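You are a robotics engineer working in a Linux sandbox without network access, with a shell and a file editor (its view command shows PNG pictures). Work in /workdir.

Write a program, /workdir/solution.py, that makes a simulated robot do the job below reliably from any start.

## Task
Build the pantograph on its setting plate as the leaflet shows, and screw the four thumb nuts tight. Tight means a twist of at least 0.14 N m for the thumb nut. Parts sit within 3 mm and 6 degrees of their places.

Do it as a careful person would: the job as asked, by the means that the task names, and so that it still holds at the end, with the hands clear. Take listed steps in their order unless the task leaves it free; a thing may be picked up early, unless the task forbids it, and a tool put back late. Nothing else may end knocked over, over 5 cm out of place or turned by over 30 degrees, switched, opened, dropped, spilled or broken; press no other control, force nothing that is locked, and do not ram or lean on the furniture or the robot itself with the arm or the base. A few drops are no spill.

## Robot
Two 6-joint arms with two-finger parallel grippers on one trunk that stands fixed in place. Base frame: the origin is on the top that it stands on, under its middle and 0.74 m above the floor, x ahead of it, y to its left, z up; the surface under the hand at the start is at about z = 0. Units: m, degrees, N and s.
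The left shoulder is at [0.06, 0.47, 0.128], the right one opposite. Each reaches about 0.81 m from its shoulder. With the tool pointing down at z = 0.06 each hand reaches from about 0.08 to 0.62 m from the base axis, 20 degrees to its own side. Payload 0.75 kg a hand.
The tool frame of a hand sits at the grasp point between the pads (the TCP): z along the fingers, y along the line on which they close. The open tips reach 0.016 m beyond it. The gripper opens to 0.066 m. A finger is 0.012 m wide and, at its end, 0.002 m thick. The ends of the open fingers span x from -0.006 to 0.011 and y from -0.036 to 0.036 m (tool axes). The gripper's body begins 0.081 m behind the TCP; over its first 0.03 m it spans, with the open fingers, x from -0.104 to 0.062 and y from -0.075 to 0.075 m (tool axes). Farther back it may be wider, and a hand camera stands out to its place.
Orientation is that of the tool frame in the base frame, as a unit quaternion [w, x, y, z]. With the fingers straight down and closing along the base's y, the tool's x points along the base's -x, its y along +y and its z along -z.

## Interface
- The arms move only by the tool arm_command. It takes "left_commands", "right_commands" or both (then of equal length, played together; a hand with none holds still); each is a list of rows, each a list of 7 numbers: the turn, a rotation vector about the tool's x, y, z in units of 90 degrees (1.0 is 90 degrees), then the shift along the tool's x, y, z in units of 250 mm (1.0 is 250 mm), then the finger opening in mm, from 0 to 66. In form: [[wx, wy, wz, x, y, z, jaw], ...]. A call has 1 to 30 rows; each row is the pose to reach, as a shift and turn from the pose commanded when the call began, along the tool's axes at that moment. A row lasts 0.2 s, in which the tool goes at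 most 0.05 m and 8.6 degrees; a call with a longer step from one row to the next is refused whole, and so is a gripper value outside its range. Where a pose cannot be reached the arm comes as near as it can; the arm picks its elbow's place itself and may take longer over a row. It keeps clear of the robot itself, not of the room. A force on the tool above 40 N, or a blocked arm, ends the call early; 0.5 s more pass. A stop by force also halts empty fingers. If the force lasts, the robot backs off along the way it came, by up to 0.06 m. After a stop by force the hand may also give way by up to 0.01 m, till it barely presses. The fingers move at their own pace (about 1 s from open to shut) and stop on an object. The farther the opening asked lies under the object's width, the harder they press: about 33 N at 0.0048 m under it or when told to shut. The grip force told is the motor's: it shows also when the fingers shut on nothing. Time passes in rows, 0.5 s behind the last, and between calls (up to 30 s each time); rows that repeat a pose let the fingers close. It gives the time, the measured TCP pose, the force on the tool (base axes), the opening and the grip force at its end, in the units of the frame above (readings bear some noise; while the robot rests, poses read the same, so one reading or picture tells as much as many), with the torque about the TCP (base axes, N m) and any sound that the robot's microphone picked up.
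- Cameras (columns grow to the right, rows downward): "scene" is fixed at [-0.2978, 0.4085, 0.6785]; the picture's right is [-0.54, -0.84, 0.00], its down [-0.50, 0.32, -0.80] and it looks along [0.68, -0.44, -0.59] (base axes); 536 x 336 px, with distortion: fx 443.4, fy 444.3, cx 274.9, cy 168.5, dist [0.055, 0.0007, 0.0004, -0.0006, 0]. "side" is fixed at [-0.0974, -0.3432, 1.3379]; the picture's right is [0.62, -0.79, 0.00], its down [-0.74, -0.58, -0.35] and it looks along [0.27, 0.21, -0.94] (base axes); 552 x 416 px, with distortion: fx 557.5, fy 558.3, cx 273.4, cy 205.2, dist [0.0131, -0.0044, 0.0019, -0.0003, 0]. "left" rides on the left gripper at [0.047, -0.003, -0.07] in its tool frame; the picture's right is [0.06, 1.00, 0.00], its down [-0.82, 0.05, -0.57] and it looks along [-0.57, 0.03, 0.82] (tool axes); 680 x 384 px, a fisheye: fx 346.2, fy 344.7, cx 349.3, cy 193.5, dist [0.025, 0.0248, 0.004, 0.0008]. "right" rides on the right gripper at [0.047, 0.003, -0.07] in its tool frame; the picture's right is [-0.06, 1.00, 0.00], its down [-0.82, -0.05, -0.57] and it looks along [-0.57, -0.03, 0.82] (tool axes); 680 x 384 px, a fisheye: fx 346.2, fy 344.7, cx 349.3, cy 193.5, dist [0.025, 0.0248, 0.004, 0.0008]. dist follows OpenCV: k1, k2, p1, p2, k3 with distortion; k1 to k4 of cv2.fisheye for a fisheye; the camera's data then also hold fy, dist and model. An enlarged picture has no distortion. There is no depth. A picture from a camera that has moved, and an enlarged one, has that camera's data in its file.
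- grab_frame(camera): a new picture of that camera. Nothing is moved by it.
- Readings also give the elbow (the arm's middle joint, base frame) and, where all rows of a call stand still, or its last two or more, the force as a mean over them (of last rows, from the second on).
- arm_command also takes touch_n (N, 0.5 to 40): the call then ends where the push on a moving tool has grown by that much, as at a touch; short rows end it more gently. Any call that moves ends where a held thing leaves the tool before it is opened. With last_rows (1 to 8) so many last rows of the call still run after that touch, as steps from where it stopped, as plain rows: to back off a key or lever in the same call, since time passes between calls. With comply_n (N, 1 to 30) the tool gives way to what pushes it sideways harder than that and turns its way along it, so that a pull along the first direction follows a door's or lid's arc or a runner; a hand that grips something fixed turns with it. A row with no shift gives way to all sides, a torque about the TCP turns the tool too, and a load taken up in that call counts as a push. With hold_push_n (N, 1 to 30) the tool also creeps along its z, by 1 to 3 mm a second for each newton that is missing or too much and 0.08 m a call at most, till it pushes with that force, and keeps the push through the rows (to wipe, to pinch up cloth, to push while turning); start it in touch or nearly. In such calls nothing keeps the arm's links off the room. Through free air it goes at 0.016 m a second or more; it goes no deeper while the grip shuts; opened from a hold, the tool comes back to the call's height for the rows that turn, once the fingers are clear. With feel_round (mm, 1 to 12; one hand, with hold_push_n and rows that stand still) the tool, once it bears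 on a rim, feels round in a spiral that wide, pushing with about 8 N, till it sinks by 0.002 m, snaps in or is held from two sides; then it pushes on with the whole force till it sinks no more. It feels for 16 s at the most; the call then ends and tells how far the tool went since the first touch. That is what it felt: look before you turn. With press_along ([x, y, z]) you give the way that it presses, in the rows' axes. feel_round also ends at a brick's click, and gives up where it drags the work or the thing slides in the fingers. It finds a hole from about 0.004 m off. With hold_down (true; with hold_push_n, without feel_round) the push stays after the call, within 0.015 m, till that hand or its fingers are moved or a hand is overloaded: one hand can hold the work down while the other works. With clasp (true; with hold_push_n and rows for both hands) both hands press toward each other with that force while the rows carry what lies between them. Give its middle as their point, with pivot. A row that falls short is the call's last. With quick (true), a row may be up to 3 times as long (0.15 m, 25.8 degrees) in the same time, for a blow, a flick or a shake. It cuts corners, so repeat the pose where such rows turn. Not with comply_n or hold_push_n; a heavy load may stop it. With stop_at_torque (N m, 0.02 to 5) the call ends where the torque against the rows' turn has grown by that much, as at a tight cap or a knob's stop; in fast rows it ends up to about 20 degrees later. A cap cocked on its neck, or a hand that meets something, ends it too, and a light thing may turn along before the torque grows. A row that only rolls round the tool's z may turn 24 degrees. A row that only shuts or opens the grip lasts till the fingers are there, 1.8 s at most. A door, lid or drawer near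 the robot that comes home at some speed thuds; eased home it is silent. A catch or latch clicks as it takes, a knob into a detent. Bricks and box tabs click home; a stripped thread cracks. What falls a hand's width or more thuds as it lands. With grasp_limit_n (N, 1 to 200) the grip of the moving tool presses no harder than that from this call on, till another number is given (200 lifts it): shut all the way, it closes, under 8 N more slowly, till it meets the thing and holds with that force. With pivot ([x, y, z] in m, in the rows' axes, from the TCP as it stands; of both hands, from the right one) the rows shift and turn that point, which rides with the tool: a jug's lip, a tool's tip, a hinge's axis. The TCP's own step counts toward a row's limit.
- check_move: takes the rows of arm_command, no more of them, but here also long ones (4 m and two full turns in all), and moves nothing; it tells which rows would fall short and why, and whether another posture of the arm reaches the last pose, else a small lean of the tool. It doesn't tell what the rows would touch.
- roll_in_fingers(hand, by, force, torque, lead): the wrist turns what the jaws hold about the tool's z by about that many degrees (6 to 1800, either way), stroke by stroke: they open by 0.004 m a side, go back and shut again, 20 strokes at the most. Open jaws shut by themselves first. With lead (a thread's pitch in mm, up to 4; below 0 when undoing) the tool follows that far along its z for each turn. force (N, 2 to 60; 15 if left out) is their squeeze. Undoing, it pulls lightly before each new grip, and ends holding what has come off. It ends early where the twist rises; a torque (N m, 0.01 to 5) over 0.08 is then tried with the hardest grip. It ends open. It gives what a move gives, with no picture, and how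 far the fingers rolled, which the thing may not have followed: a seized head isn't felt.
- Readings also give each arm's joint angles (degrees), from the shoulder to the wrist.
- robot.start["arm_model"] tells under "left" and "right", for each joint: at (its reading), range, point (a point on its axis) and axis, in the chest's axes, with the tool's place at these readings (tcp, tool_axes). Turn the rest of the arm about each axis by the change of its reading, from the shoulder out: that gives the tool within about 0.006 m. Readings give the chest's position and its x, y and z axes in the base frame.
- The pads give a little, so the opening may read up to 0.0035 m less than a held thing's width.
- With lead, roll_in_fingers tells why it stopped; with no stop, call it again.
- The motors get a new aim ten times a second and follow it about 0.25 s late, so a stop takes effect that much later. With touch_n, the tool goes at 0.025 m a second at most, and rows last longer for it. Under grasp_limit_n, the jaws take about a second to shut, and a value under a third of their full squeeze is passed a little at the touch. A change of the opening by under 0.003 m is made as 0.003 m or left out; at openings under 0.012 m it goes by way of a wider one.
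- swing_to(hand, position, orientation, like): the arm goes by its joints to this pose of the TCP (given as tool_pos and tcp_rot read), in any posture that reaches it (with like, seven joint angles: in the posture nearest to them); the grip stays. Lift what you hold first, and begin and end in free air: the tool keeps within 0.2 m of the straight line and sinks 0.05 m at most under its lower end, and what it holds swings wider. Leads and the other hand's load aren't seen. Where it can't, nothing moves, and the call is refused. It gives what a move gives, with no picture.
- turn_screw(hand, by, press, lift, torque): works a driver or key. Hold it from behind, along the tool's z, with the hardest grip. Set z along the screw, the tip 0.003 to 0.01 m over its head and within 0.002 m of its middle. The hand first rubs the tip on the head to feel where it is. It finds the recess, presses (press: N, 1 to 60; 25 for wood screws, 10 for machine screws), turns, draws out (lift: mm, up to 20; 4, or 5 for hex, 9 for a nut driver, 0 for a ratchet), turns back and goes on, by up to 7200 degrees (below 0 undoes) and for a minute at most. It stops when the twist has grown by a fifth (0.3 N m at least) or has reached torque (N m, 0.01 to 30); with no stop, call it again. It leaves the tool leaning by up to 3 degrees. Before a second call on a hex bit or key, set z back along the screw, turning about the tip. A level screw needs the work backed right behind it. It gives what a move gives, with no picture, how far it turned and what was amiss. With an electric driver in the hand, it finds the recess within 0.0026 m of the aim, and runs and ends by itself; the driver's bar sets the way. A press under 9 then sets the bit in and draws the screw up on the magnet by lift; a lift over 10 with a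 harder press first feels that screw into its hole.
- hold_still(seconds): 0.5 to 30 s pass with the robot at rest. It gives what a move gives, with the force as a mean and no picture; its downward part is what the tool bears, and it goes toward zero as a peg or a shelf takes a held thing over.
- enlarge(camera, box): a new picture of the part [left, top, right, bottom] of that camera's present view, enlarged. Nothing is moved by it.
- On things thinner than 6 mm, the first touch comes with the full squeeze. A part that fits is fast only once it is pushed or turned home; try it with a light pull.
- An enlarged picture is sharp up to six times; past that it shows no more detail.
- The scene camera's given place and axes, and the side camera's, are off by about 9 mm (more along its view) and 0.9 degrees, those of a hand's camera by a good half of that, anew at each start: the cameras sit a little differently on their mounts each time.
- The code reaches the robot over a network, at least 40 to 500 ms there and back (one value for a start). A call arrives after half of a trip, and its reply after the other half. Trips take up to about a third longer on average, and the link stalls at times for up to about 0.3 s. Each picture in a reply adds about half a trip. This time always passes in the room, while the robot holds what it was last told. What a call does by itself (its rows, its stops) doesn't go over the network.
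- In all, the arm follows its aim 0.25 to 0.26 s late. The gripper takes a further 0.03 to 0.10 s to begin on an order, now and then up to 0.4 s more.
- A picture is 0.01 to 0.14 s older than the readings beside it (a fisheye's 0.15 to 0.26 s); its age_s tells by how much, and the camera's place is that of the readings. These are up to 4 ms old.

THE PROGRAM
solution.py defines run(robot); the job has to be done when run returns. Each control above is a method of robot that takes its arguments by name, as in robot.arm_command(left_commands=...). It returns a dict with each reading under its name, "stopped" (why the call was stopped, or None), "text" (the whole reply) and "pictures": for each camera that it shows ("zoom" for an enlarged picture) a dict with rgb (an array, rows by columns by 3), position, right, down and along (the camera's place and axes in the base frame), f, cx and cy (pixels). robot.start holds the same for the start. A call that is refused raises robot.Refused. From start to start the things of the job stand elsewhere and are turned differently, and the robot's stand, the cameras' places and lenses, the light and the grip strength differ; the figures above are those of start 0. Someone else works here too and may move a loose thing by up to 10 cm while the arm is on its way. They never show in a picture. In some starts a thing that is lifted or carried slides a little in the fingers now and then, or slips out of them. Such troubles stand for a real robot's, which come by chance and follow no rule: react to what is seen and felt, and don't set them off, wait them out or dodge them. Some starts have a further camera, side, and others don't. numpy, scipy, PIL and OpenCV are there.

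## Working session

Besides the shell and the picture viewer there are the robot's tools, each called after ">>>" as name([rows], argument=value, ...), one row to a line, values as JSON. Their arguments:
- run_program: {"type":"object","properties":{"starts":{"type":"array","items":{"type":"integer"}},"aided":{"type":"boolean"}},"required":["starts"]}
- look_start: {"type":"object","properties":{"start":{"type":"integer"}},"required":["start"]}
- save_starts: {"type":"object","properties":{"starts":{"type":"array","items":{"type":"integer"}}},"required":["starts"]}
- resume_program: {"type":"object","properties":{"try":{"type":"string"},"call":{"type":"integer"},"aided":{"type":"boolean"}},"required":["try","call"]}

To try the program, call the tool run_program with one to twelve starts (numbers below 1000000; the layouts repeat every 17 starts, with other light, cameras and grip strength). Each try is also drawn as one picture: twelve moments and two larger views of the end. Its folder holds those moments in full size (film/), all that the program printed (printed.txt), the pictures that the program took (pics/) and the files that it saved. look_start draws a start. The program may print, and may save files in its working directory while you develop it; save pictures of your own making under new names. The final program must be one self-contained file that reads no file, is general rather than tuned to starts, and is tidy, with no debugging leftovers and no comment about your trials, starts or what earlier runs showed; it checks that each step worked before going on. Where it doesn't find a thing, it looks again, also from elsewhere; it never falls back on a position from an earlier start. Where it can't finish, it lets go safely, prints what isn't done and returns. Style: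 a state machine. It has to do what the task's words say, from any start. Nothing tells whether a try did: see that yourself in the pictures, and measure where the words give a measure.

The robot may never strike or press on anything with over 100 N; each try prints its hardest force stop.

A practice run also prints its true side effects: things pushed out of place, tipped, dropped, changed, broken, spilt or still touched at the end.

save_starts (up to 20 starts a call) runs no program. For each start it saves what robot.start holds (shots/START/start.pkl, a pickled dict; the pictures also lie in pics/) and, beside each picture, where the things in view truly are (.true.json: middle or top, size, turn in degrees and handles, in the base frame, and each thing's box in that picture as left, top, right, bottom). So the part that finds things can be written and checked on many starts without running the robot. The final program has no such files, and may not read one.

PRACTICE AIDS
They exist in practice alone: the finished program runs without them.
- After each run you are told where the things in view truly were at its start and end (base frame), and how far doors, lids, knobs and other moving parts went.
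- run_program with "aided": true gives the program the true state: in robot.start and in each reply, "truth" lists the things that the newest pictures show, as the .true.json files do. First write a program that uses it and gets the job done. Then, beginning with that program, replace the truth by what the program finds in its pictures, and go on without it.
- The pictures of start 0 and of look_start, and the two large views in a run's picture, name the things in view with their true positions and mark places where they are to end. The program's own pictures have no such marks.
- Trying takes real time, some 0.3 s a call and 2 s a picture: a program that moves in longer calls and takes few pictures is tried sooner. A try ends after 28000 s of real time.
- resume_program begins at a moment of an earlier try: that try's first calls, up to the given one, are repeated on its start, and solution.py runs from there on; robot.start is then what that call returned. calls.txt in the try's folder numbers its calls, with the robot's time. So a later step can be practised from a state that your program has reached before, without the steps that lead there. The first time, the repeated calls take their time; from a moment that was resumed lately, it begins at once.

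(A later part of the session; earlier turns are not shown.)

View /workdir/tmp/a.png

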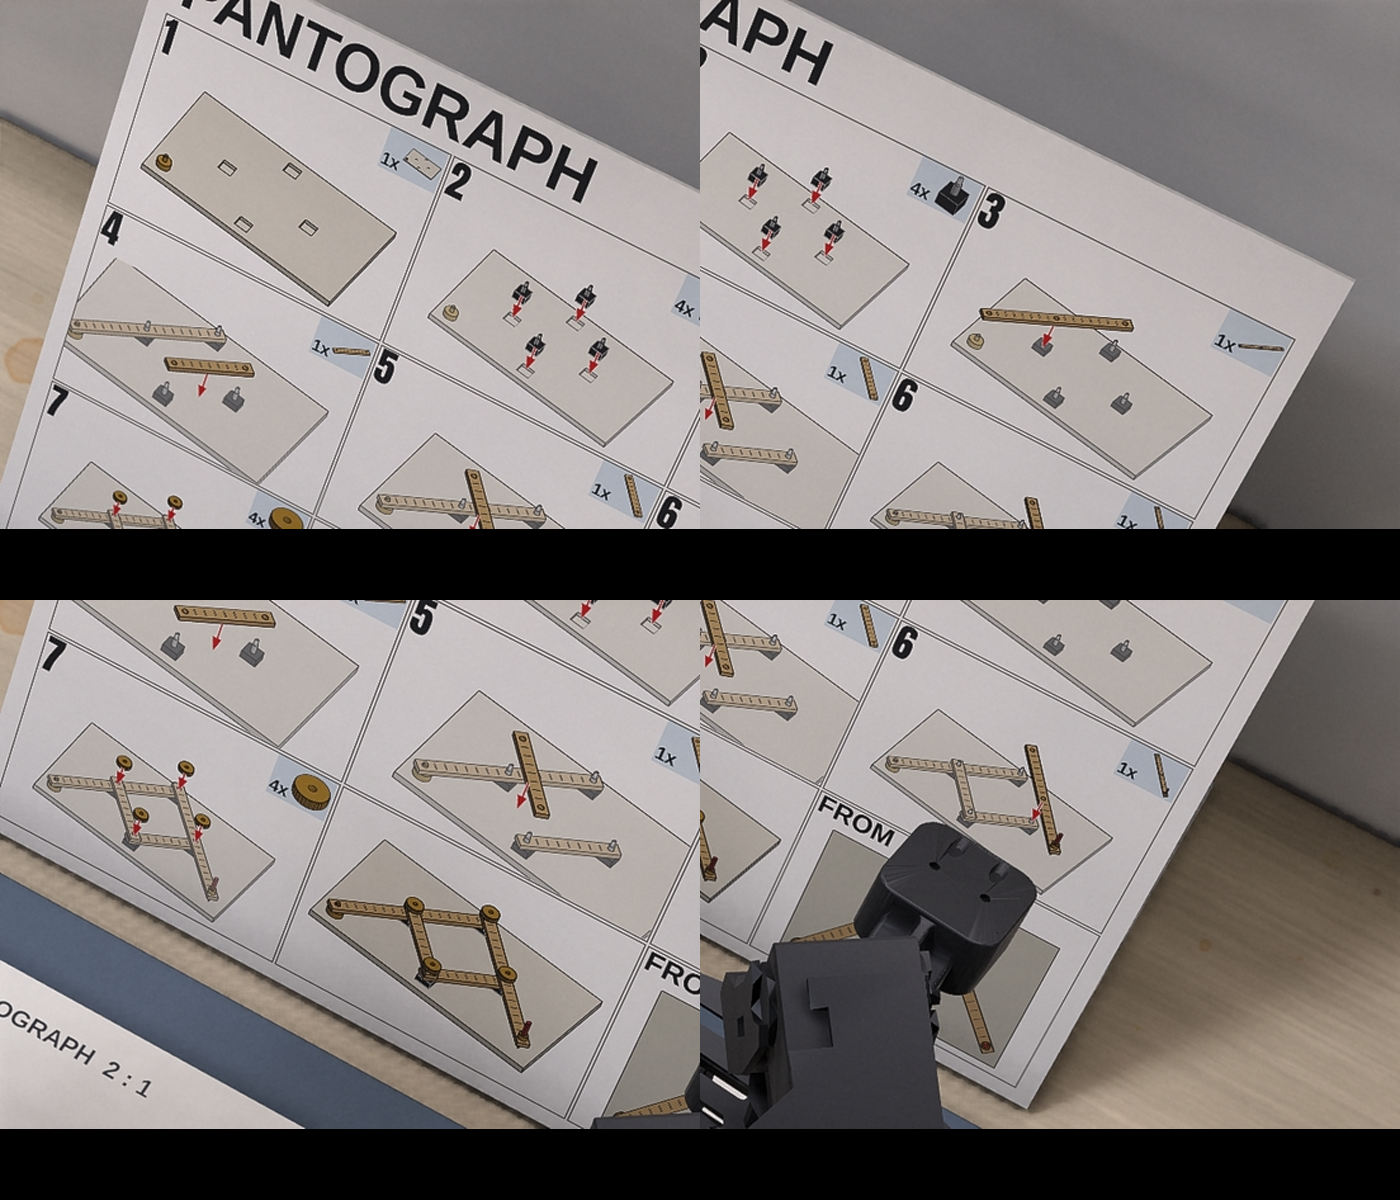

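View /workdir/tmp/b.png

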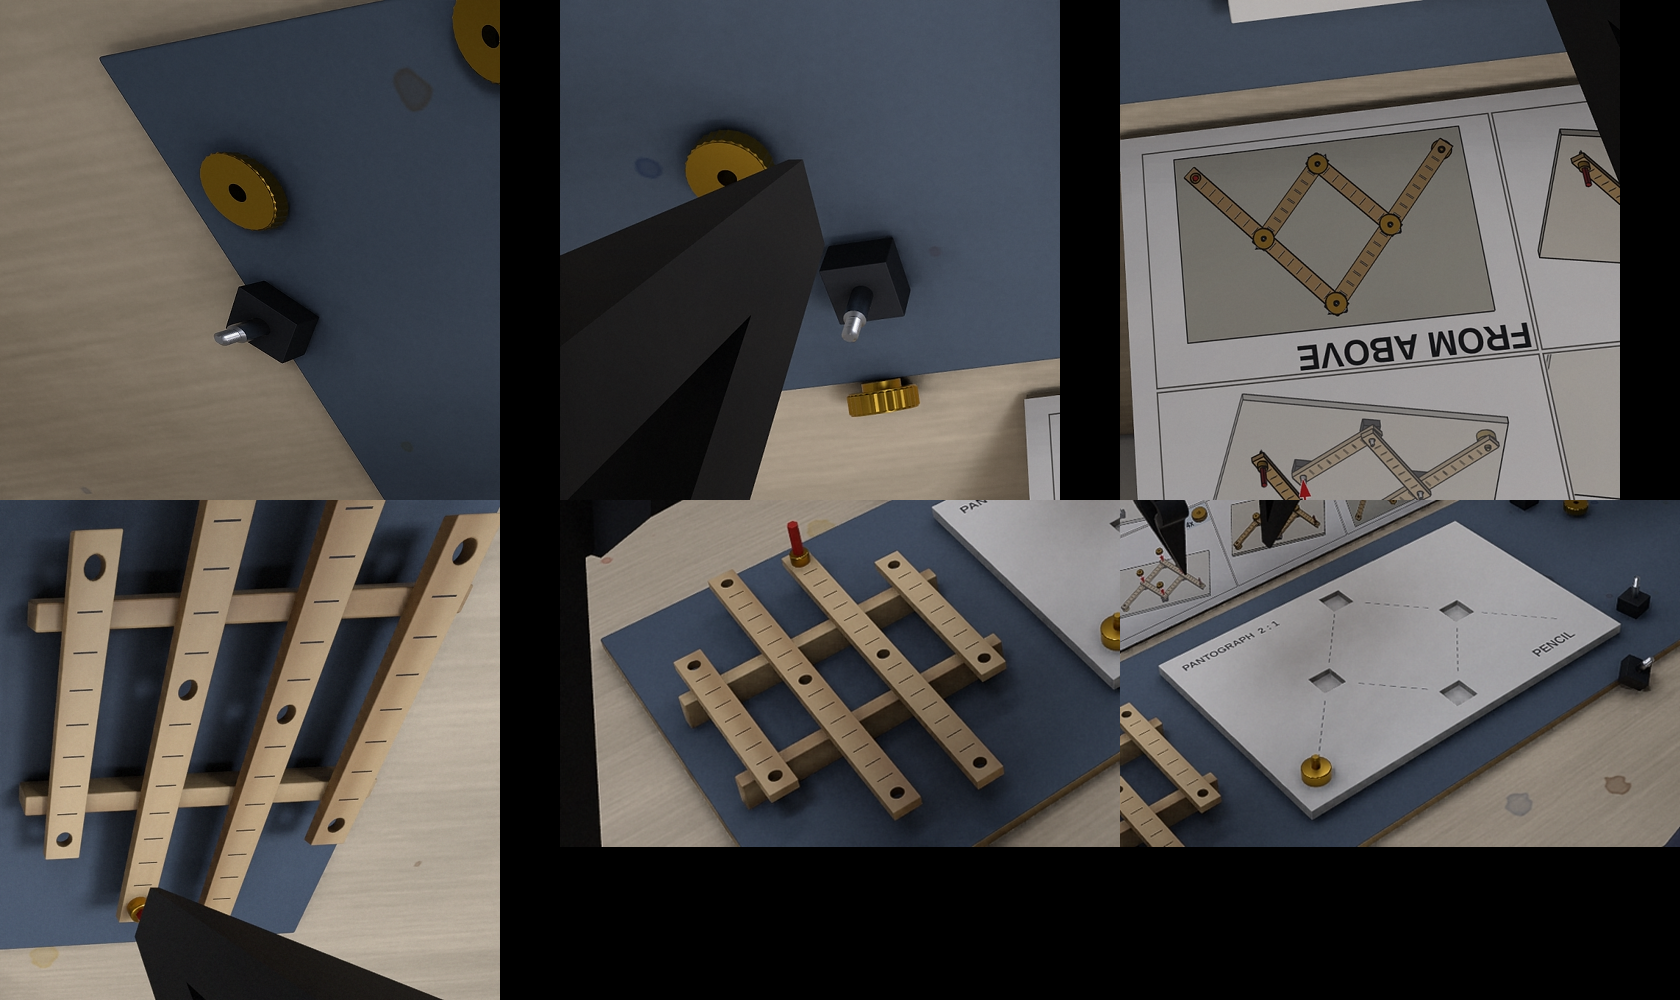

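View /workdir/runs/002_start0/film.png

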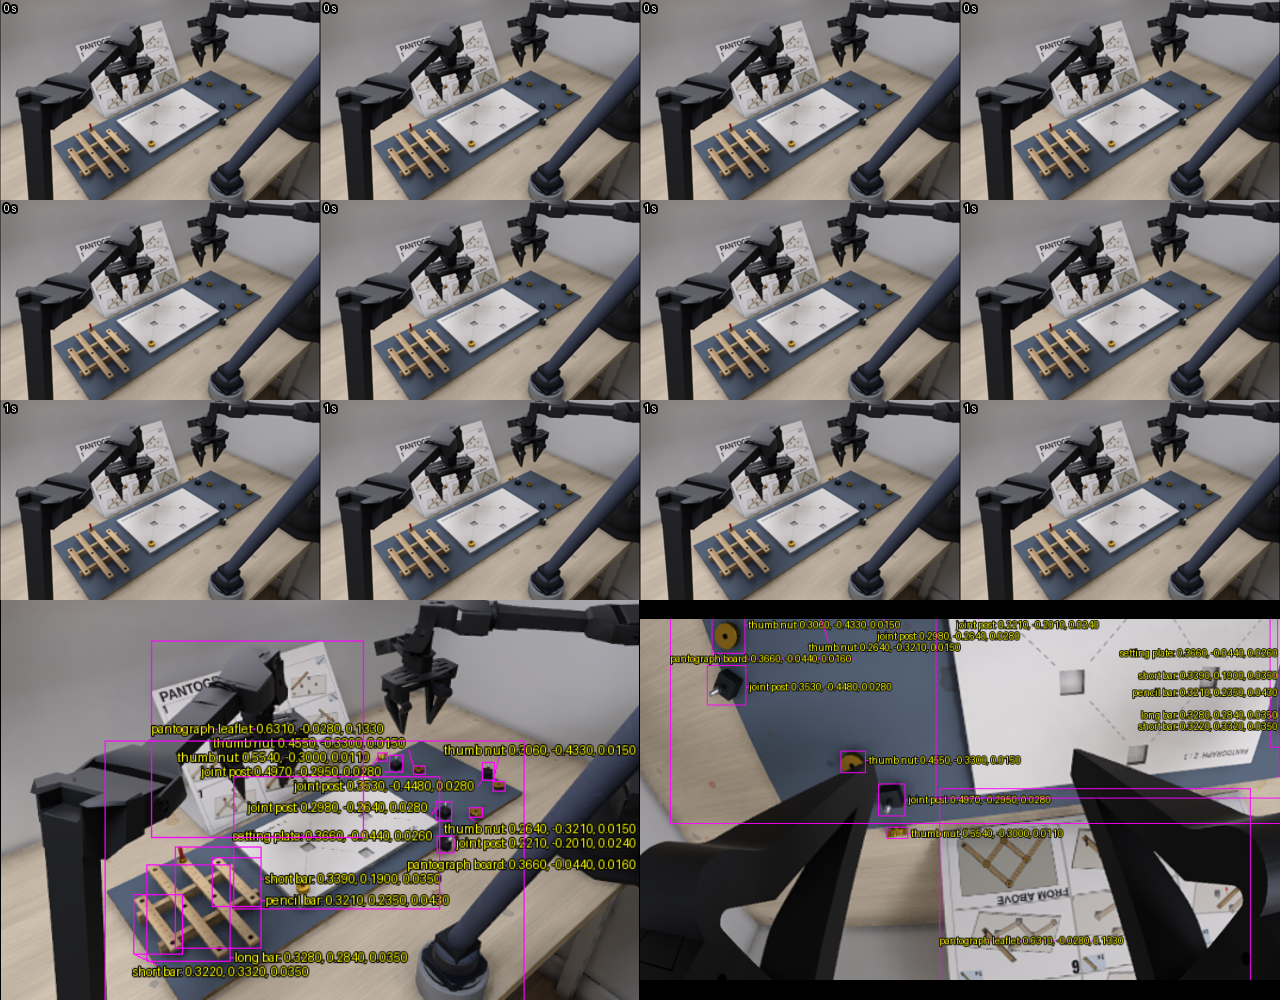

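```bash
cd /workdir; python3 -c "
import cv2,numpy as np,os
ims=[np.hstack([cv2.imread(f'shots/{i}/pics/000_right.png'),cv2.imread(f'shots/{i}/pics/000_left.png')]) for i in (1,4,10,14)]
cv2.imwrite('tmp/a.png',np.vstack(ims))
"; ls pics; cat shots/10/pics/000_left.true.json
```

```text
{"time_s": 0.0, "things": [{"name": "long bar", "centre": [0.373, 0.336, 0.035], "size": [0.246, 0.018, 0.007], "yaw": -5.0, "tilt": 0, "foot_top_z": [0.031, 0.038], "box": [478, -58, 587, 144]}, {"name": "short bar", "centre": [0.365, 0.241, 0.035], "size": [0.134, 0.018, 0.007], "yaw": -5.0, "tilt": 0, "foot_top_z": [0.031, 0.038], "box": [399, -3, 460, 150]}, {"name": "pencil bar", "centre": [0.434, 0.275, 0.041], "size": [0.246, 0.018, 0.056], "yaw": -5.0, "tilt": 6, "foot_top_z": [-0.001, 0.082], "box": [414, 12, 507, 254]}, {"name": "short bar", "centre": [0.378, 0.384, 0.035], "size": [0.134, 0.018, 0.007], "yaw": -5.0, "tilt": 0, "foot_top_z": [0.031, 0.038], "box": [521, 18, 599, 155]}, {"name": "joint post", "centre": [0.249, -0.425, 0.011], "size": [0.022, 0.022, 0.038], "yaw": 10.0, "tilt": 90, "foot_top_z": [0.0, 0.022]}, {"name": "joint post", "centre": [0.252, -0.188, 0.028], "size": [0.022, 0.022, 0.038], "yaw": -133.0, "tilt": 0, "foot_top_z": [0.009, 0.048], "box": [-61, -5, -9, 50]}, {"name": "joint post", "centre": [0.428, -0.402, 0.028], "size": [0.022, 0.022, 0.038], "yaw": 95.0, "tilt": 0, "foot_top_z": [0.009, 0.048]}, {"name": "joint post", "centre": [0.453, -0.356, 0.028], "size": [0.022, 0.022, 0.038], "yaw": -25.0, "tilt": 0, "foot_top_z": [0.009, 0.048]}, {"name": "thumb nut", "centre": [0.133, -0.3, 0.006], "size": [0.024, 0.024, 0.011], "yaw": 21.0, "tilt": 0, "foot_top_z": [0.0, 0.011]}, {"name": "thumb nut", "centre": [0.217, -0.289, 0.015], "size": [0.024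, 0.024, 0.011], "yaw": 75.0, "tilt": 0, "foot_top_z": [0.009, 0.02]}, {"name": "thumb nut", "centre": [0.171, -0.142, 0.01], "size": [0.024, 0.024, 0.011], "yaw": -63.0, "tilt": 41, "foot_top_z": [-0.006, 0.025], "box": [-33, -100, 6, -57]}, {"name": "thumb nut", "centre": [0.183, -0.2, 0.015], "size": [0.024, 0.024, 0.011], "yaw": 153.0, "tilt": 0, "foot_top_z": [0.009, 0.02]}, {"name": "setting plate", "centre": [0.343, 0.007, 0.026], "size": [0.35, 0.22, 0.033], "yaw": -95.0, "tilt": 0, "foot_top_z": [0.009, 0.042], "box": [-53, -102, 368, 185]}, {"name": "pantograph board", "centre": [0.343, 0.007, 0.016], "size": [0.82, 0.3, 0.031], "yaw": -95.0, "tilt": 0, "foot_top_z": [0.0, 0.031], "box": [-76, -122, 634, 203]}, {"name": "pantograph leaflet", "centre": [0.61, -0.005, 0.133], "size": [0.42, 0.193, 0.265], "yaw": -94.0, "tilt": 0, "foot_top_z": [0.0, 0.265], "box": [12, 209, 422, 525]}]}
```

View /workdir/tmp/a.png

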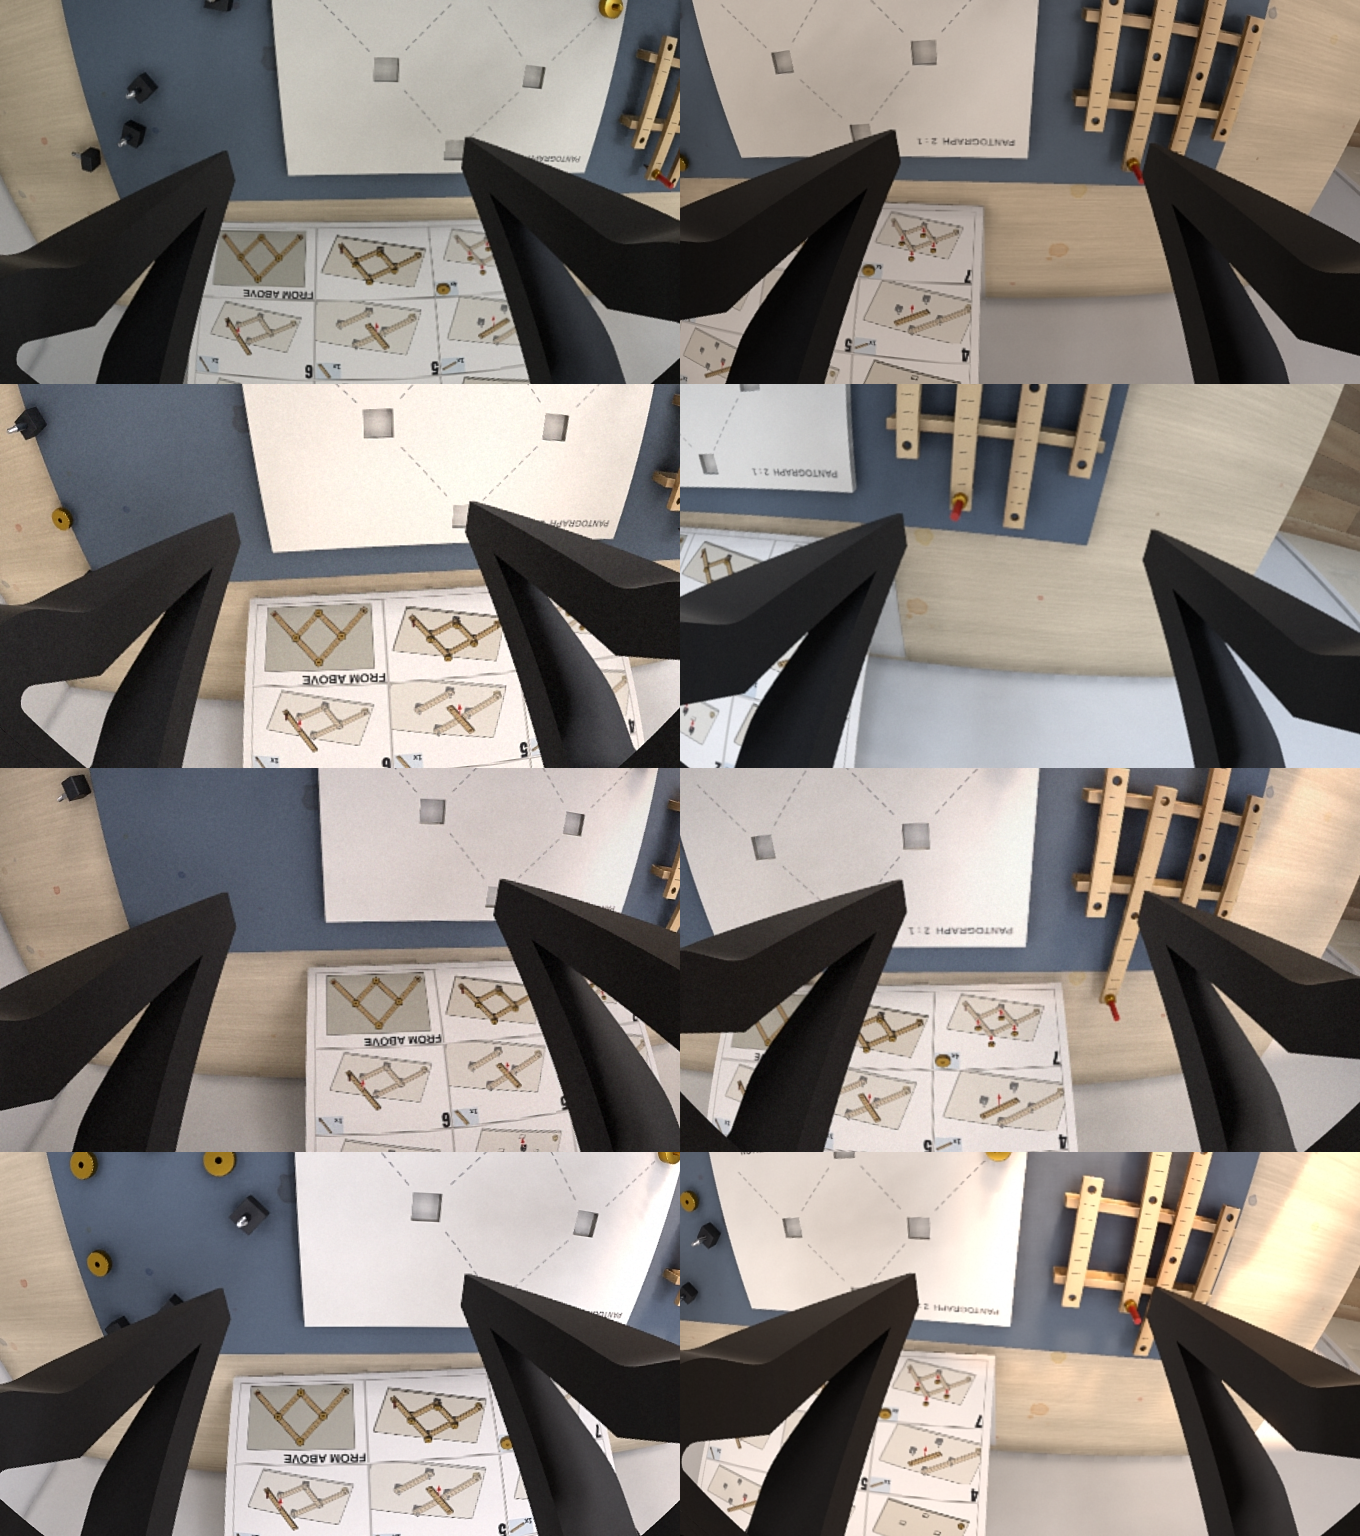

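>>> save_starts(starts=[17,18,21,27,30,34,35,100,1001,50003])

```text
shots/17: start.pkl, pics/000_scene.true.json, pics/000_right.true.json, pics/000_left.true.json, pics/000_side.true.json
shots/18: start.pkl, pics/000_scene.true.json, pics/000_right.true.json, pics/000_left.true.json, pics/000_side.true.json
shots/21: start.pkl, pics/000_scene.true.json, pics/000_right.true.json, pics/000_left.true.json, pics/000_side.true.json
shots/27: start.pkl, pics/000_scene.true.json, pics/000_right.true.json, pics/000_left.true.json, pics/000_side.true.json
shots/30: start.pkl, pics/000_scene.true.json, pics/000_right.true.json, pics/000_left.true.json, pics/000_side.true.json
shots/34: start.pkl, pics/000_scene.true.json, pics/000_right.true.json, pics/000_left.true.json, pics/000_side.true.json
shots/35: start.pkl, pics/000_scene.true.json, pics/000_right.true.json, pics/000_left.true.json, pics/000_side.true.json
shots/100: start.pkl, pics/000_scene.true.json, pics/000_right.true.json, pics/000_left.true.json, pics/000_side.true.json
shots/1001: start.pkl, pics/000_scene.true.json, pics/000_right.true.json, pics/000_left.true.json, pics/000_side.true.json
shots/50003: start.pkl, pics/000_scene.true.json, pics/000_right.true.json, pics/000_left.true.json, pics/000_side.true.json
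```

```bash
cd /workdir; python3 -c "
import json,pickle,os
for i in [17, 18, 21, 27, 30, 34, 35, 100, 1001, 50003]:
    T={}
    for c in ['scene','side','left','right']:
        f=f'shots/{i}/pics/000_{c}.true.json'
        if os.path.exists(f):
            for t in json.load(open(f))['things']:
                k=(t['name'],tuple(t['centre']))
                if k not in T: T[k]=t
    d=pickle.load(open(f'shots/{i}/start.pkl','rb'))
    print('---',i,i%17,list(d['pictures']),d['left_tool_pos'],d['right_tool_pos'], d['pictures']['scene']['position'],[ (d['pictures'][c]['f'],d['pictures'][c]['rgb'].shape) for c in d['pictures']])
    s=''
    for k,t in sorted(T.items()):
      if t['name'] in('joint post','setting plate','pencil bar'):
        s+=f\"{t['name'][:11]} {t['centre']} {t['yaw']:.0f}\"+(f\" T{t['tilt']}\" if t['tilt'] else '')+'; '
    print(s)
"
cat > solution.py <<'EOF'
import numpy as np, time, os
def run(robot):
    print(os.getcwd(), os.listdir('.'))
    t=time.time()
    def show(r,tag):
        print(tag, round(time.time()-t,2), r['time_s'], r['right_tool_pos'], r['right_tcp_rot'], r['right_contact_force'], r['right_joint angles'], list(r['pictures']), r['stopped'])
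    r=robot.arm_command(right_commands=[[0,0,0,0,0,0.1,66],[0,0,0,0,0,0.2,66]]); show(r,'down')
    print(r['text']); print(r.keys(), type(r['pictures']), type(r['pictures'].get('right')))
    r=robot.hold_still(seconds=0.5); show(r,'hold')
    for i in range(8):
        r=robot.arm_command(right_commands=[[0,0,0,0.004,0,0,66]]); show(r,'x+1')
    for i in range(8):
        r=robot.arm_command(right_commands=[[0,0,0,-0.004,0,0,66]]); show(r,'x-1')
    r=robot.check_move(right_commands=[[0,0,0,0,2,0,66]]); print(r['text']); print(r.keys())
    r=robot.swing_to(hand='right',position=[0.3,-0.2,0.15],orientation=[0,0,1,0]); show(r,'swing'); print(r['text'])
    r=robot.grab_frame(camera='right'); print(round(time.time()-t,2), r['text'], r.keys())
    r=robot.enlarge(camera='right',box=[200,0,500,200]); print(round(time.time()-t,2), r['text'], r.keys())
EOF
```

```text
--- 17 0 ['scene', 'right', 'left', 'side'] [0.3428, 0.0798, 0.2194] [0.3109, -0.1661, 0.2464] [-0.2891  0.7735  0.9015] [(443.4, (336, 536, 3)), (346.2, (384, 680, 3)), (346.2, (384, 680, 3)), (435.2, (416, 552, 3))]
joint post [0.221, -0.201, 0.024] -130 T31; joint post [0.297, -0.264, 0.028] -164; joint post [0.353, -0.448, 0.028] 46; joint post [0.496, -0.295, 0.028] 8; pencil bar [0.321, 0.235, 0.043] 7; setting pla [0.366, -0.044, 0.026] -83; 
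--- 18 1 ['scene', 'right', 'left', 'side'] [0.3205, 0.1463, 0.2203] [0.2761, -0.083, 0.2611] [-0.0144  0.6849  0.6869] [(410.0, (336, 536, 3)), (346.2, (384, 680, 3)), (346.2, (384, 680, 3)), (426.6, (416, 552, 3))]
joint post [0.261, -0.251, 0.028] -21; joint post [0.332, -0.354, 0.028] 119; joint post [0.38, -0.384, 0.028] -125; joint post [0.401, -0.478, 0.011] 156 T90; pencil bar [0.356, 0.249, 0.043] -4; setting pla [0.35, -0.034, 0.026] -94; 
--- 21 4 ['scene', 'right', 'left', 'side'] [0.4346, 0.3963, 0.2426] [0.2874, -0.023, 0.2623] [-0.3029  0.6304  0.6512] [(443.4, (336, 536, 3)), (346.2, (384, 680, 3)), (346.2, (384, 680, 3)), (484.4, (416, 552, 3))]
joint post [0.167, -0.167, 0.011] 178 T90; joint post [0.168, -0.111, 0.011] 73 T90; joint post [0.293, -0.374, 0.028] -71; joint post [0.483, -0.381, 0.028] 151; pencil bar [0.333, 0.307, 0.043] 0; setting pla [0.347, 0.025, 0.026] -90; 
--- 27 10 ['scene', 'right', 'left', 'side'] [0.3197, 0.1485, 0.2471] [0.3308, -0.122, 0.2465] [-0.1724  0.5926  1.1765] [(443.4, (336, 536, 3)), (346.2, (384, 680, 3)), (346.2, (384, 680, 3)), (500.4, (416, 552, 3))]
joint post [0.249, -0.425, 0.011] 10 T90; joint post [0.252, -0.188, 0.028] -133; joint post [0.428, -0.402, 0.028] 95; joint post [0.453, -0.356, 0.028] -25; pencil bar [0.434, 0.275, 0.041] -5 T6; setting pla [0.343, 0.007, 0.026] -95; 
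--- 30 13 ['scene', 'right', 'left', 'side'] [0.3229, 0.1411, 0.2199] [0.3279, -0.1289, 0.22] [0.0405 0.521  0.882 ] [(370.2, (336, 536, 3)), (346.2, (384, 680, 3)), (346.2, (384, 680, 3)), (557.5, (416, 552, 3))]
joint post [0.176, -0.193, 0.024] 39 T28; joint post [0.384, -0.237, 0.028] -73; joint post [0.458, -0.419, 0.028] 70; joint post [0.514, -0.367, 0.011] -67 T90; pencil bar [0.313, 0.26, 0.043] -7; setting pla [0.348, -0.024, 0.026] -93; 
--- 34 0 ['scene', 'right', 'left', 'side'] [0.3438, 0.0751, 0.2195] [0.3163, -0.1553, 0.2213] [-0.2529  0.4588  0.6761] [(428.2, (336, 536, 3)), (346.2, (384, 680, 3)), (346.2, (384, 680, 3)), (409.9, (416, 552, 3))]
joint post [0.221, -0.201, 0.024] -130 T31; joint post [0.298, -0.264, 0.028] -164; joint post [0.353, -0.448, 0.028] 46; joint post [0.497, -0.295, 0.028] 8; pencil bar [0.321, 0.235, 0.043] 7; setting pla [0.366, -0.044, 0.026] -83; 
--- 35 1 ['scene', 'right', 'left', 'side'] [0.3236, 0.1394, 0.2204] [0.3361, -0.1057, 0.22] [-0.0593  0.6617  0.6959] [(421.9, (336, 536, 3)), (346.2, (384, 680, 3)), (346.2, (384, 680, 3)), (415.2, (416, 552, 3))]
joint post [0.261, -0.251, 0.028] -21; joint post [0.331, -0.354, 0.028] 119; joint post [0.38, -0.384, 0.028] -125; joint post [0.401, -0.478, 0.011] 156 T90; pencil bar [0.356, 0.249, 0.043] -4; setting pla [0.35, -0.034, 0.026] -94; 
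--- 100 15 ['scene', 'right', 'left', 'side'] [0.3459, 0.0654, 0.2198] [0.3631, -0.2045, 0.2207] [-0.2426  0.3356  0.8845] [(391.8, (336, 536, 3)), (346.2, (384, 680, 3)), (346.2, (384, 680, 3)), (557.5, (416, 552, 3))]
joint post [0.325, -0.338, 0.028] -157; joint post [0.329, -0.446, 0.028] -160; joint post [0.456, -0.461, 0.028] -37; joint post [0.503, -0.386, 0.011] 13 T90; pencil bar [0.24, 0.202, 0.043] 7; setting pla [0.285, -0.076, 0.026] -83; 
--- 1001 15 ['scene', 'right', 'left', 'side'] [0.3484, 0.0516, 0.2193] [0.3009, -0.1844, 0.2625] [-0.2048  0.5193  0.7546] [(394.0, (336, 536, 3)), (346.2, (384, 680, 3)), (346.2, (384, 680, 3)), (417.3, (416, 552, 3))]
joint post [0.325, -0.337, 0.028] -157; joint post [0.329, -0.446, 0.028] -160; joint post [0.456, -0.461, 0.028] -37; joint post [0.503, -0.386, 0.011] 13 T90; pencil bar [0.24, 0.202, 0.043] 7; setting pla [0.285, -0.076, 0.026] -83; 
--- 50003 6 ['scene', 'right', 'left', 'side'] [0.3946, 0.3214, 0.2211] [0.3395, -0.0945, 0.2506] [-0.152   0.7102  0.6342] [(396.3, (336, 536, 3)), (346.2, (384, 680, 3)), (346.2, (384, 680, 3)), (467.2, (416, 552, 3))]
joint post [0.244, -0.329, 0.028] -41; joint post [0.319, -0.179, 0.028] -125; joint post [0.331, -0.367, 0.024] 149 T31; joint post [0.44, -0.26, 0.028] -73; pencil bar [0.316, 0.338, 0.043] 2; setting pla [0.34, 0.057, 0.026] -88; 
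```

>>> run_program(starts=[0])

```text
start 0: the program ran to its end; ended at 16 s after 22 calls; force stops 0; side effects: none; picture: runs/004_start0/film.png
truly, at the start (base frame, m): long bar middle [0.328, 0.284, 0.035], turned 7.0 degrees; short bar middle [0.339, 0.19, 0.035], turned 7.0 degrees; pencil bar middle [0.321, 0.235, 0.043], turned 7.0 degrees; short bar middle [0.322, 0.332, 0.035], turned 7.0 degrees; joint post middle [0.221, -0.201, 0.024], turned -130.0 degrees; joint post middle [0.497, -0.295, 0.028], turned 8.0 degrees; joint post middle [0.353, -0.448, 0.028], turned 46.0 degrees; joint post middle [0.298, -0.264, 0.028], turned -164.0 degrees; thumb nut middle [0.306, -0.433, 0.015], turned -64.0 degrees; thumb nut middle [0.264, -0.321, 0.015], turned -24.0 degrees; thumb nut middle [0.455, -0.33, 0.015], turned 84.0 degrees; thumb nut middle [0.554, -0.3, 0.011], turned 155.0 degrees; setting plate middle [0.366, -0.044, 0.026], turned -83.0 degrees; pantograph board middle [0.366, -0.044, 0.016], turned -83.0 degrees; pantograph leaflet middle [0.631, -0.028, 0.133], turned -83.0 degrees
truly, at the end (base frame, m): long bar middle [0.328, 0.284, 0.035], turned 7.0 degrees; short bar middle [0.339, 0.19, 0.035], turned 7.0 degrees; pencil bar middle [0.321, 0.235, 0.043], turned 7.0 degrees; short bar middle [0.322, 0.332, 0.035], turned 7.0 degrees; joint post middle [0.221, -0.201, 0.024], turned -130.0 degrees; joint post middle [0.497, -0.295, 0.028], turned 8.0 degrees; joint post middle [0.353, -0.448, 0.028], turned 46.0 degrees; joint post middle [0.298, -0.264, 0.028], turned -164.0 degrees; thumb nut middle [0.306, -0.433, 0.015], turned -64.0 degrees; thumb nut middle [0.264, -0.321, 0.015], turned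 -24.0 degrees; thumb nut middle [0.455, -0.33, 0.015], turned 84.0 degrees; thumb nut middle [0.554, -0.3, 0.011], turned 155.0 degrees; setting plate middle [0.366, -0.044, 0.026], turned -83.0 degrees; pantograph board middle [0.366, -0.044, 0.016], turned -83.0 degrees; pantograph leaflet middle [0.631, -0.028, 0.133], turned -83.0 degrees
[] None
x+1 4.1 8.2 [0.3493, -0.2159, 0.1672] [-0.009, -0.002, 1.0, -0.009] [7.6, 6.4, 2.1] [41.3, 6.8, 0.0, 93.2, -0.1, 81.4, 41.1] [] None
x-1 4.45 8.9 [0.3493, -0.2159, 0.1672] [-0.009, -0.002, 1.0, -0.009] [5.2, 3.2, 1.0] [41.3, 6.8, 0.0, 93.2, -0.1, 81.4, 41.1] [] None
x-1 4.78 9.7 [0.3493, -0.2159, 0.1672] [-0.009, -0.002, 1.0, -0.009] [4.4, 3.7, 0.2] [41.3, 6.8, 0.0, 93.2, -0.1, 81.4, 41.1] [] None
x-1 5.14 10.5 [0.3493, -0.2159, 0.1672] [-0.009, -0.002, 1.0, -0.009] [-0.3, -0.2, -2.3] [41.3, 6.8, 0.0, 93.2, -0.1, 81.4, 41.1] [] None
x-1 5.69 11.3 [0.3496, -0.2163, 0.1672] [-0.009, -0.003, 1.0, -0.009] [-1.5, -0.3, -1.9] [41.3, 6.8, 0.0, 93.2, -0.1, 81.4, 40.9] [] None
x-1 6.06 12.0 [0.3501, -0.216, 0.1679] [-0.008, -0.003, 1.0, -0.008] [-2.7, -2.4, -3.1] [41.2, 6.8, 0.0, 93.1, -0.1, 81.5, 40.9] [] None
x-1 6.38 12.8 [0.3521, -0.2165, 0.169] [-0.006, -0.003, 1.0, -0.006] [-4.6, -3.1, -2.6] [41.0, 6.8, 0.0, 92.8, -0.1, 81.5, 40.7] [] None
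x-1 6.72 13.6 [0.3523, -0.2159, 0.1699] [-0.005, -0.003, 1.0, -0.006] [-5.4, -4.1, -3.3] [41.0, 6.8, 0.0, 92.7, -0.1, 81.5, 40.6] [] None
x-1 7.08 14.3 [0.3538, -0.2162, 0.1713] [-0.005, -0.003, 1.0, -0.004] [-5.4, -5.4, -3.8] [40.9, 6.8, 0.0, 92.4, -0.1, 81.6, 40.5] [] None
right hand would fall short: row 1 (row 1: the arm is stretched; short by 0.286 m and 0.0 degrees; no clear posture reaches the last pose from here)
dict_keys(['stopped', 'text', 'right hand would fall short', 'pictures'])
swing 7.63 15.4 [0.3009, -0.2006, 0.1418] [-0.01, 0.0, 1.0, -0.011] [7.2, 6.8, 0.9] [48.2, 3.7, 0.0, 102.2, 0.1, 75.8, 48.1] [] None
time_s: 15.4
left_tool_pos: [0.3288, 0.126, 0.2204]
left_tcp_rot: [-0.005, 0.003, 1.0, 0.005]
left_contact_force: [1.1, -1.1, 0.6]
left_torque: [0.04, -0.11, 0.03]
left_grip_width: 0.066
left_grip_force: 0.0
left_joint angles: [51.9, 16.1, 0.0, 70.1, 0.1, 94.7, 51.6]
left_elbow: [0.146, 0.36, 0.4001]
right_tool_pos: [0.3009, -0.2006, 0.1418]
right_tcp_rot: [-0.01, 0.0, 1.0, -0.011]
right_contact_force: [7.2, 6.8, 0.9]
right_torque: [-0.19, 0.1, 0.04]
right_grip_width: 0.066
right_grip_force: 0.0
right_joint angles: [48.2, 3.7, 0.0, 102.2, 0.1, 75.8, 48.1]
right_elbow: [0.1129, -0.4111, 0.4241]
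chest position: [0.0, -0.0002, 0.1279]
chest axes: [[1.0, 0.0, 0.0], [0.0, 1.0, 0.0], [0.0, 0.0, 1.0]]
8.4 taken dict_keys(['stopped', 'text', 'taken', 'pictures'])
9.18 1.92 times; it has an f, cx and cy of its own dict_keys(['stopped', 'text', '1.92 times; it has an f, cx and cy of its own', 'pictures'])
```

```bash
cd /workdir; cut -c1-220 runs/004_start0/printed.txt | head -34
```

```text
/workdir/runs/004_start0 ['.link', 'solution.py', 'printed.txt', 'pics']
down 0.5 1.0 [0.3567, -0.2162, 0.1765] [-0.001, -0.002, 1.0, -0.002] [1.0, 0.0, 3.2] [40.6, 6.8, 0.0, 91.4, -0.1, 82.2, 40.3] [] None
time_s: 1.0
left_tool_pos: [0.3289, 0.126, 0.2204]
left_tcp_rot: [-0.005, 0.003, 1.0, 0.005]
left_contact_force: [0.9, -0.7, 1.4]
left_torque: [0.05, -0.08, 0.0]
left_grip_width: 0.066
left_grip_force: 0.0
left_joint angles: [51.9, 16.1, 0.0, 70.1, 0.1, 94.7, 51.6]
left_elbow: [0.146, 0.36, 0.4001]
right_tool_pos: [0.3567, -0.2162, 0.1765]
right_tcp_rot: [-0.001, -0.002, 1.0, -0.002]
right_contact_force: [1.0, 0.0, 3.2]
right_torque: [-0.06, 0.22, -0.04]
right_grip_width: 0.066
right_grip_force: 0.1
right_joint angles: [40.6, 6.8, 0.0, 91.4, -0.1, 82.2, 40.3]
right_elbow: [0.1322, -0.409, 0.419]
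right joints allow a turn about the tool's z of: [130.0, -210.0]
chest position: [0.0, -0.0002, 0.1279]
chest axes: [[1.0, 0.0, 0.0], [0.0, 1.0, 0.0], [0.0, 0.0, 1.0]]
dict_keys(['stopped', 'text', 'time_s', 'left_tool_pos', 'left_tcp_rot', 'left_contact_force', 'left_torque', 'left_grip_width', 'left_grip_force', 'left_joint angles', 'left_elbow', 'right_tool_pos', 'right_tcp_rot', 'r
hold 0.99 2.0 [0.3567, -0.2162, 0.176] [-0.001, -0.002, 1.0, -0.002] [0.9, 0.1, 3.3] [40.6, 6.8, 0.0, 91.4, -0.1, 82.1, 40.3] [] None
x+1 1.31 2.8 [0.356, -0.2168, 0.1739] [-0.003, -0.002, 1.0, -0.004] [2.1, 0.4, 2.6] [40.6, 6.8, 0.0, 91.9, -0.1, 81.9, 40.3] [] None
x+1 1.7 3.6 [0.3552, -0.2161, 0.1739] [-0.003, -0.002, 1.0, -0.004] [1.3, 1.6, 3.3] [40.7, 6.8, 0.0, 91.9, -0.1, 81.8, 40.5] [] None
x+1 2.09 4.3 [0.3544, -0.2164, 0.1726] [-0.004, -0.002, 1.0, -0.004] [3.9, 3.1, 2.8] [40.8, 6.8, 0.0, 92.2, -0.1, 81.8, 40.5] [] None
x+1 2.45 5.1 [0.3534, -0.2167, 0.171] [-0.005, -0.002, 1.0, -0.005] [4.8, 4.0, 2.4] [40.8, 6.8, 0.0, 92.5, -0.1, 81.7, 40.6] [] None
x+1 3.04 5.9 [0.3529, -0.2166, 0.1704] [-0.006, -0.002, 1.0, -0.006] [4.7, 4.4, 3.1] [40.9, 6.8, 0.0, 92.6, -0.1, 81.6, 40.7] [] None
x+1 3.41 6.7 [0.3519, -0.2168, 0.1696] [-0.007, -0.002, 1.0, -0.007] [5.8, 4.6, 2.6] [41.0, 6.8, 0.0, 92.7, -0.1, 81.6, 40.7] [] None
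x+1 3.75 7.4 [0.3505, -0.2165, 0.1689] [-0.008, -0.002, 1.0, -0.008] [7.7, 6.5, 1.7] [41.2, 6.8, 0.0, 92.9, -0.1, 81.6, 40.9] [] None
x+1 4.1 8.2 [0.3493, -0.2159, 0.1672] [-0.009, -0.002, 1.0, -0.009] [7.6, 6.4, 2.1] [41.3, 6.8, 0.0, 93.2, -0.1, 81.4, 41.1] [] None
x-1 4.45 8.9 [0.3493, -0.2159, 0.1672] [-0.009, -0.002, 1.0, -0.009] [5.2, 3.2, 1.0] [41.3, 6.8, 0.0, 93.2, -0.1, 81.4, 41.1] [] None
x-1 4.78 9.7 [0.3493, -0.2159, 0.1672] [-0.009, -0.002, 1.0, -0.009] [4.4, 3.7, 0.2] [41.3, 6.8, 0.0, 93.2, -0.1, 81.4, 41.1] [] None
```

```bash
cd /workdir
cat > solution.py <<'EOF'
import numpy as np, time, pickle
from scipy.spatial.transform import Rotation as Ro
def quat(yaw,pitch,roll=0):
    R=Ro.from_euler('z',yaw,degrees=True)*Ro.from_quat([0,1,0,0])*Ro.from_euler('y',pitch,degrees=True)*Ro.from_euler('x',roll,degrees=True)
    q=R.as_quat(); return [q[3],q[0],q[1],q[2]]
def run(robot):
    log=[]
    rng=np.random.default_rng(0)
    def rec(hand,r,tag,cmd):
        g=robot.grab_frame(camera=hand)['pictures'][hand]
        log.append(dict(hand=hand,tag=tag,cmd=cmd,r={k:v for k,v in r.items() if k not in('pictures','text')},pic=g))
    robot.swing_to(hand='left',position=[0.3,0.4,0.25],orientation=quat(0,0))
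    for hand,s in (('right',-1),('left',1)):
        like=robot.start[hand+'_joint angles']
        for i in range(36):
            p=[rng.uniform(0.22,0.40),-0.044+s*rng.uniform(0.0,0.2),rng.uniform(0.10,0.22)]
            q=quat(rng.uniform(-70,70)-s*15,rng.uniform(-8,25),rng.uniform(-8,8))
            try: r=robot.swing_to(hand=hand,position=p,orientation=q,like=like)
            except robot.Refused as e: print(e); continue
            r=robot.hold_still(seconds=0.5)
            rec(hand,r,'swing',(p,q))
        robot.swing_to(hand=hand,position=[0.3,s*0.4,0.25],orientation=quat(0,0),like=like)
    pickle.dump(dict(log=log,model=robot.start['arm_model']),open('log.pkl','wb'))
EOF
```

```text
(no output)
```

>>> run_program(starts=[0,17])

```text
start 0: the program ran to its end; ended at 178 s after 203 calls; force stops 0; side effects: none; picture: runs/005_start0/film.png
truly, at the start (base frame, m): long bar middle [0.328, 0.284, 0.035], turned 7.0 degrees; short bar middle [0.339, 0.19, 0.035], turned 7.0 degrees; pencil bar middle [0.321, 0.235, 0.043], turned 7.0 degrees; short bar middle [0.322, 0.332, 0.035], turned 7.0 degrees; joint post middle [0.221, -0.201, 0.024], turned -130.0 degrees; joint post middle [0.497, -0.295, 0.028], turned 8.0 degrees; joint post middle [0.353, -0.448, 0.028], turned 46.0 degrees; joint post middle [0.298, -0.264, 0.028], turned -164.0 degrees; thumb nut middle [0.306, -0.433, 0.015], turned -64.0 degrees; thumb nut middle [0.264, -0.321, 0.015], turned -24.0 degrees; thumb nut middle [0.455, -0.33, 0.015], turned 84.0 degrees; thumb nut middle [0.554, -0.3, 0.011], turned 155.0 degrees; setting plate middle [0.366, -0.044, 0.026], turned -83.0 degrees; pantograph board middle [0.366, -0.044, 0.016], turned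 -83.0 degrees; pantograph leaflet middle [0.631, -0.028, 0.133], turned -83.0 degrees
truly, at the end (base frame, m): long bar middle [0.328, 0.284, 0.035], turned 7.0 degrees; short bar middle [0.339, 0.19, 0.035], turned 7.0 degrees; pencil bar middle [0.321, 0.235, 0.043], turned 7.0 degrees; short bar middle [0.322, 0.332, 0.035], turned 7.0 degrees; joint post middle [0.221, -0.201, 0.024], turned -130.0 degrees; joint post middle [0.497, -0.295, 0.028], turned 8.0 degrees; joint post middle [0.353, -0.448, 0.028], turned 46.0 degrees; joint post middle [0.298, -0.264, 0.028], turned -164.0 degrees; thumb nut middle [0.306, -0.433, 0.015], turned -64.0 degrees; thumb nut middle [0.264, -0.321, 0.015], turned -24.0 degrees; thumb nut middle [0.455, -0.33, 0.015], turned 84.0 degrees; thumb nut middle [0.554, -0.3, 0.011], turned 155.0 degrees; setting plate middle [0.366, -0.044, 0.026], turned -83.0 degrees; pantograph board middle [0.366, -0.044, 0.016], turned -83.0 degrees
it found no way there; nothing moved
it found no way there; nothing moved
it found no way there; nothing moved
it found no way there; nothing moved
it found no way there; nothing moved
it found no way there; nothing moved
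it found no way there; nothing moved
it found no way there; nothing moved

start 17: the program ran to its end; ended at 218 s after 203 calls; force stops 0; side effects: none; picture: runs/005_start17/film.png
truly, at the start (base frame, m): long bar middle [0.328, 0.284, 0.035], turned 7.0 degrees; short bar middle [0.339, 0.189, 0.035], turned 7.0 degrees; pencil bar middle [0.321, 0.235, 0.043], turned 7.0 degrees; short bar middle [0.322, 0.331, 0.035], turned 7.0 degrees; joint post middle [0.221, -0.201, 0.024], turned -130.0 degrees; joint post middle [0.496, -0.295, 0.028], turned 8.0 degrees; joint post middle [0.353, -0.448, 0.028], turned 46.0 degrees; joint post middle [0.297, -0.264, 0.028], turned -164.0 degrees; thumb nut middle [0.306, -0.434, 0.015], turned -64.0 degrees; thumb nut middle [0.264, -0.321, 0.015], turned -24.0 degrees; thumb nut middle [0.455, -0.331, 0.015], turned 84.0 degrees; thumb nut middle [0.553, -0.3, 0.011], turned 155.0 degrees; setting plate middle [0.366, -0.044, 0.026], turned -83.0 degrees; pantograph board middle [0.366, -0.044, 0.016], turned -83.0 degrees; pantograph leaflet middle [0.631, -0.029, 0.133], turned -83.0 degrees
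truly, at the end (base frame, m): long bar middle [0.328, 0.284, 0.035], turned 7.0 degrees; short bar middle [0.339, 0.189, 0.035], turned 7.0 degrees; pencil bar middle [0.321, 0.235, 0.043], turned 7.0 degrees; short bar middle [0.322, 0.331, 0.035], turned 7.0 degrees; joint post middle [0.221, -0.201, 0.024], turned -130.0 degrees; joint post middle [0.496, -0.295, 0.028], turned 8.0 degrees; joint post middle [0.353, -0.448, 0.028], turned 46.0 degrees; joint post middle [0.297, -0.264, 0.028], turned -164.0 degrees; thumb nut middle [0.306, -0.434, 0.015], turned -64.0 degrees; thumb nut middle [0.264, -0.321, 0.015], turned -24.0 degrees; thumb nut middle [0.455, -0.331, 0.015], turned 84.0 degrees; thumb nut middle [0.553, -0.3, 0.011], turned 155.0 degrees; setting plate middle [0.366, -0.044, 0.026], turned -83.0 degrees; pantograph board middle [0.366, -0.044, 0.016], turned -83.0 degrees
it found no way there; nothing moved
it found no way there; nothing moved
it found no way there; nothing moved
it found no way there; nothing moved
it found no way there; nothing moved
it found no way there; nothing moved
it found no way there; nothing moved
it found no way there; nothing moved
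```

```bash
cd /workdir; python3 -c "
import pickle,cv2,numpy as np
d=pickle.load(open('runs/005_start0/log.pkl','rb'))
L=d['log']; print(len(L))
ims=[cv2.resize(l['pic']['rgb'][:,:,::-1],None,fx=.5,fy=.5,interpolation=cv2.INTER_AREA) for l in L[:15]+L[-10:]]
cv2.imwrite('tmp/a.png',np.vstack([np.hstack(ims[i*5:i*5+5]) for i in range(5)]))
"; cat runs/004_start0/pics/*zoom.json; python3 -c "
import cv2,glob,json
for f in sorted(glob.glob('/workdir/runs/00[24]_start0/pics/*zoom.png')):
    j=json.load(open(f[:-3]+'json')); print(cv2.imread(f).shape,j['f'],j['cx'],j['cy'])"
```

```text
64
{"position": [0.2539, -0.197, 0.2122], "right": [0.0609, 0.9979, -0.0239], "down": [0.8274, -0.0369, 0.5604], "along": [0.5583, -0.0539, -0.8279], "f": 665.8, "cx": 338.1, "cy": 553.6, "age_s": 0.224}(417, 552, 3) 1293.2 63.6 475.4
(417, 552, 3) 2586.4 31.9 904.8
(417, 552, 3) 2586.4 -334.3 812.1
(417, 552, 3) 2909.3 27.5 704.7
(417, 552, 3) 2586.4 -334.3 533.8
(680, 680, 3) 799.4 1112.0 798.1
(680, 680, 3) 1418.5 759.0 401.6
(680, 680, 3) 1357.7 120.0 55.0
(680, 680, 3) 689.9 -61.5 619.6
(332, 536, 3) 1347.6 599.0 -94.8
(332, 536, 3) 1137.4 242.1 72.7
(680, 680, 3) 665.8 338.1 553.6
```

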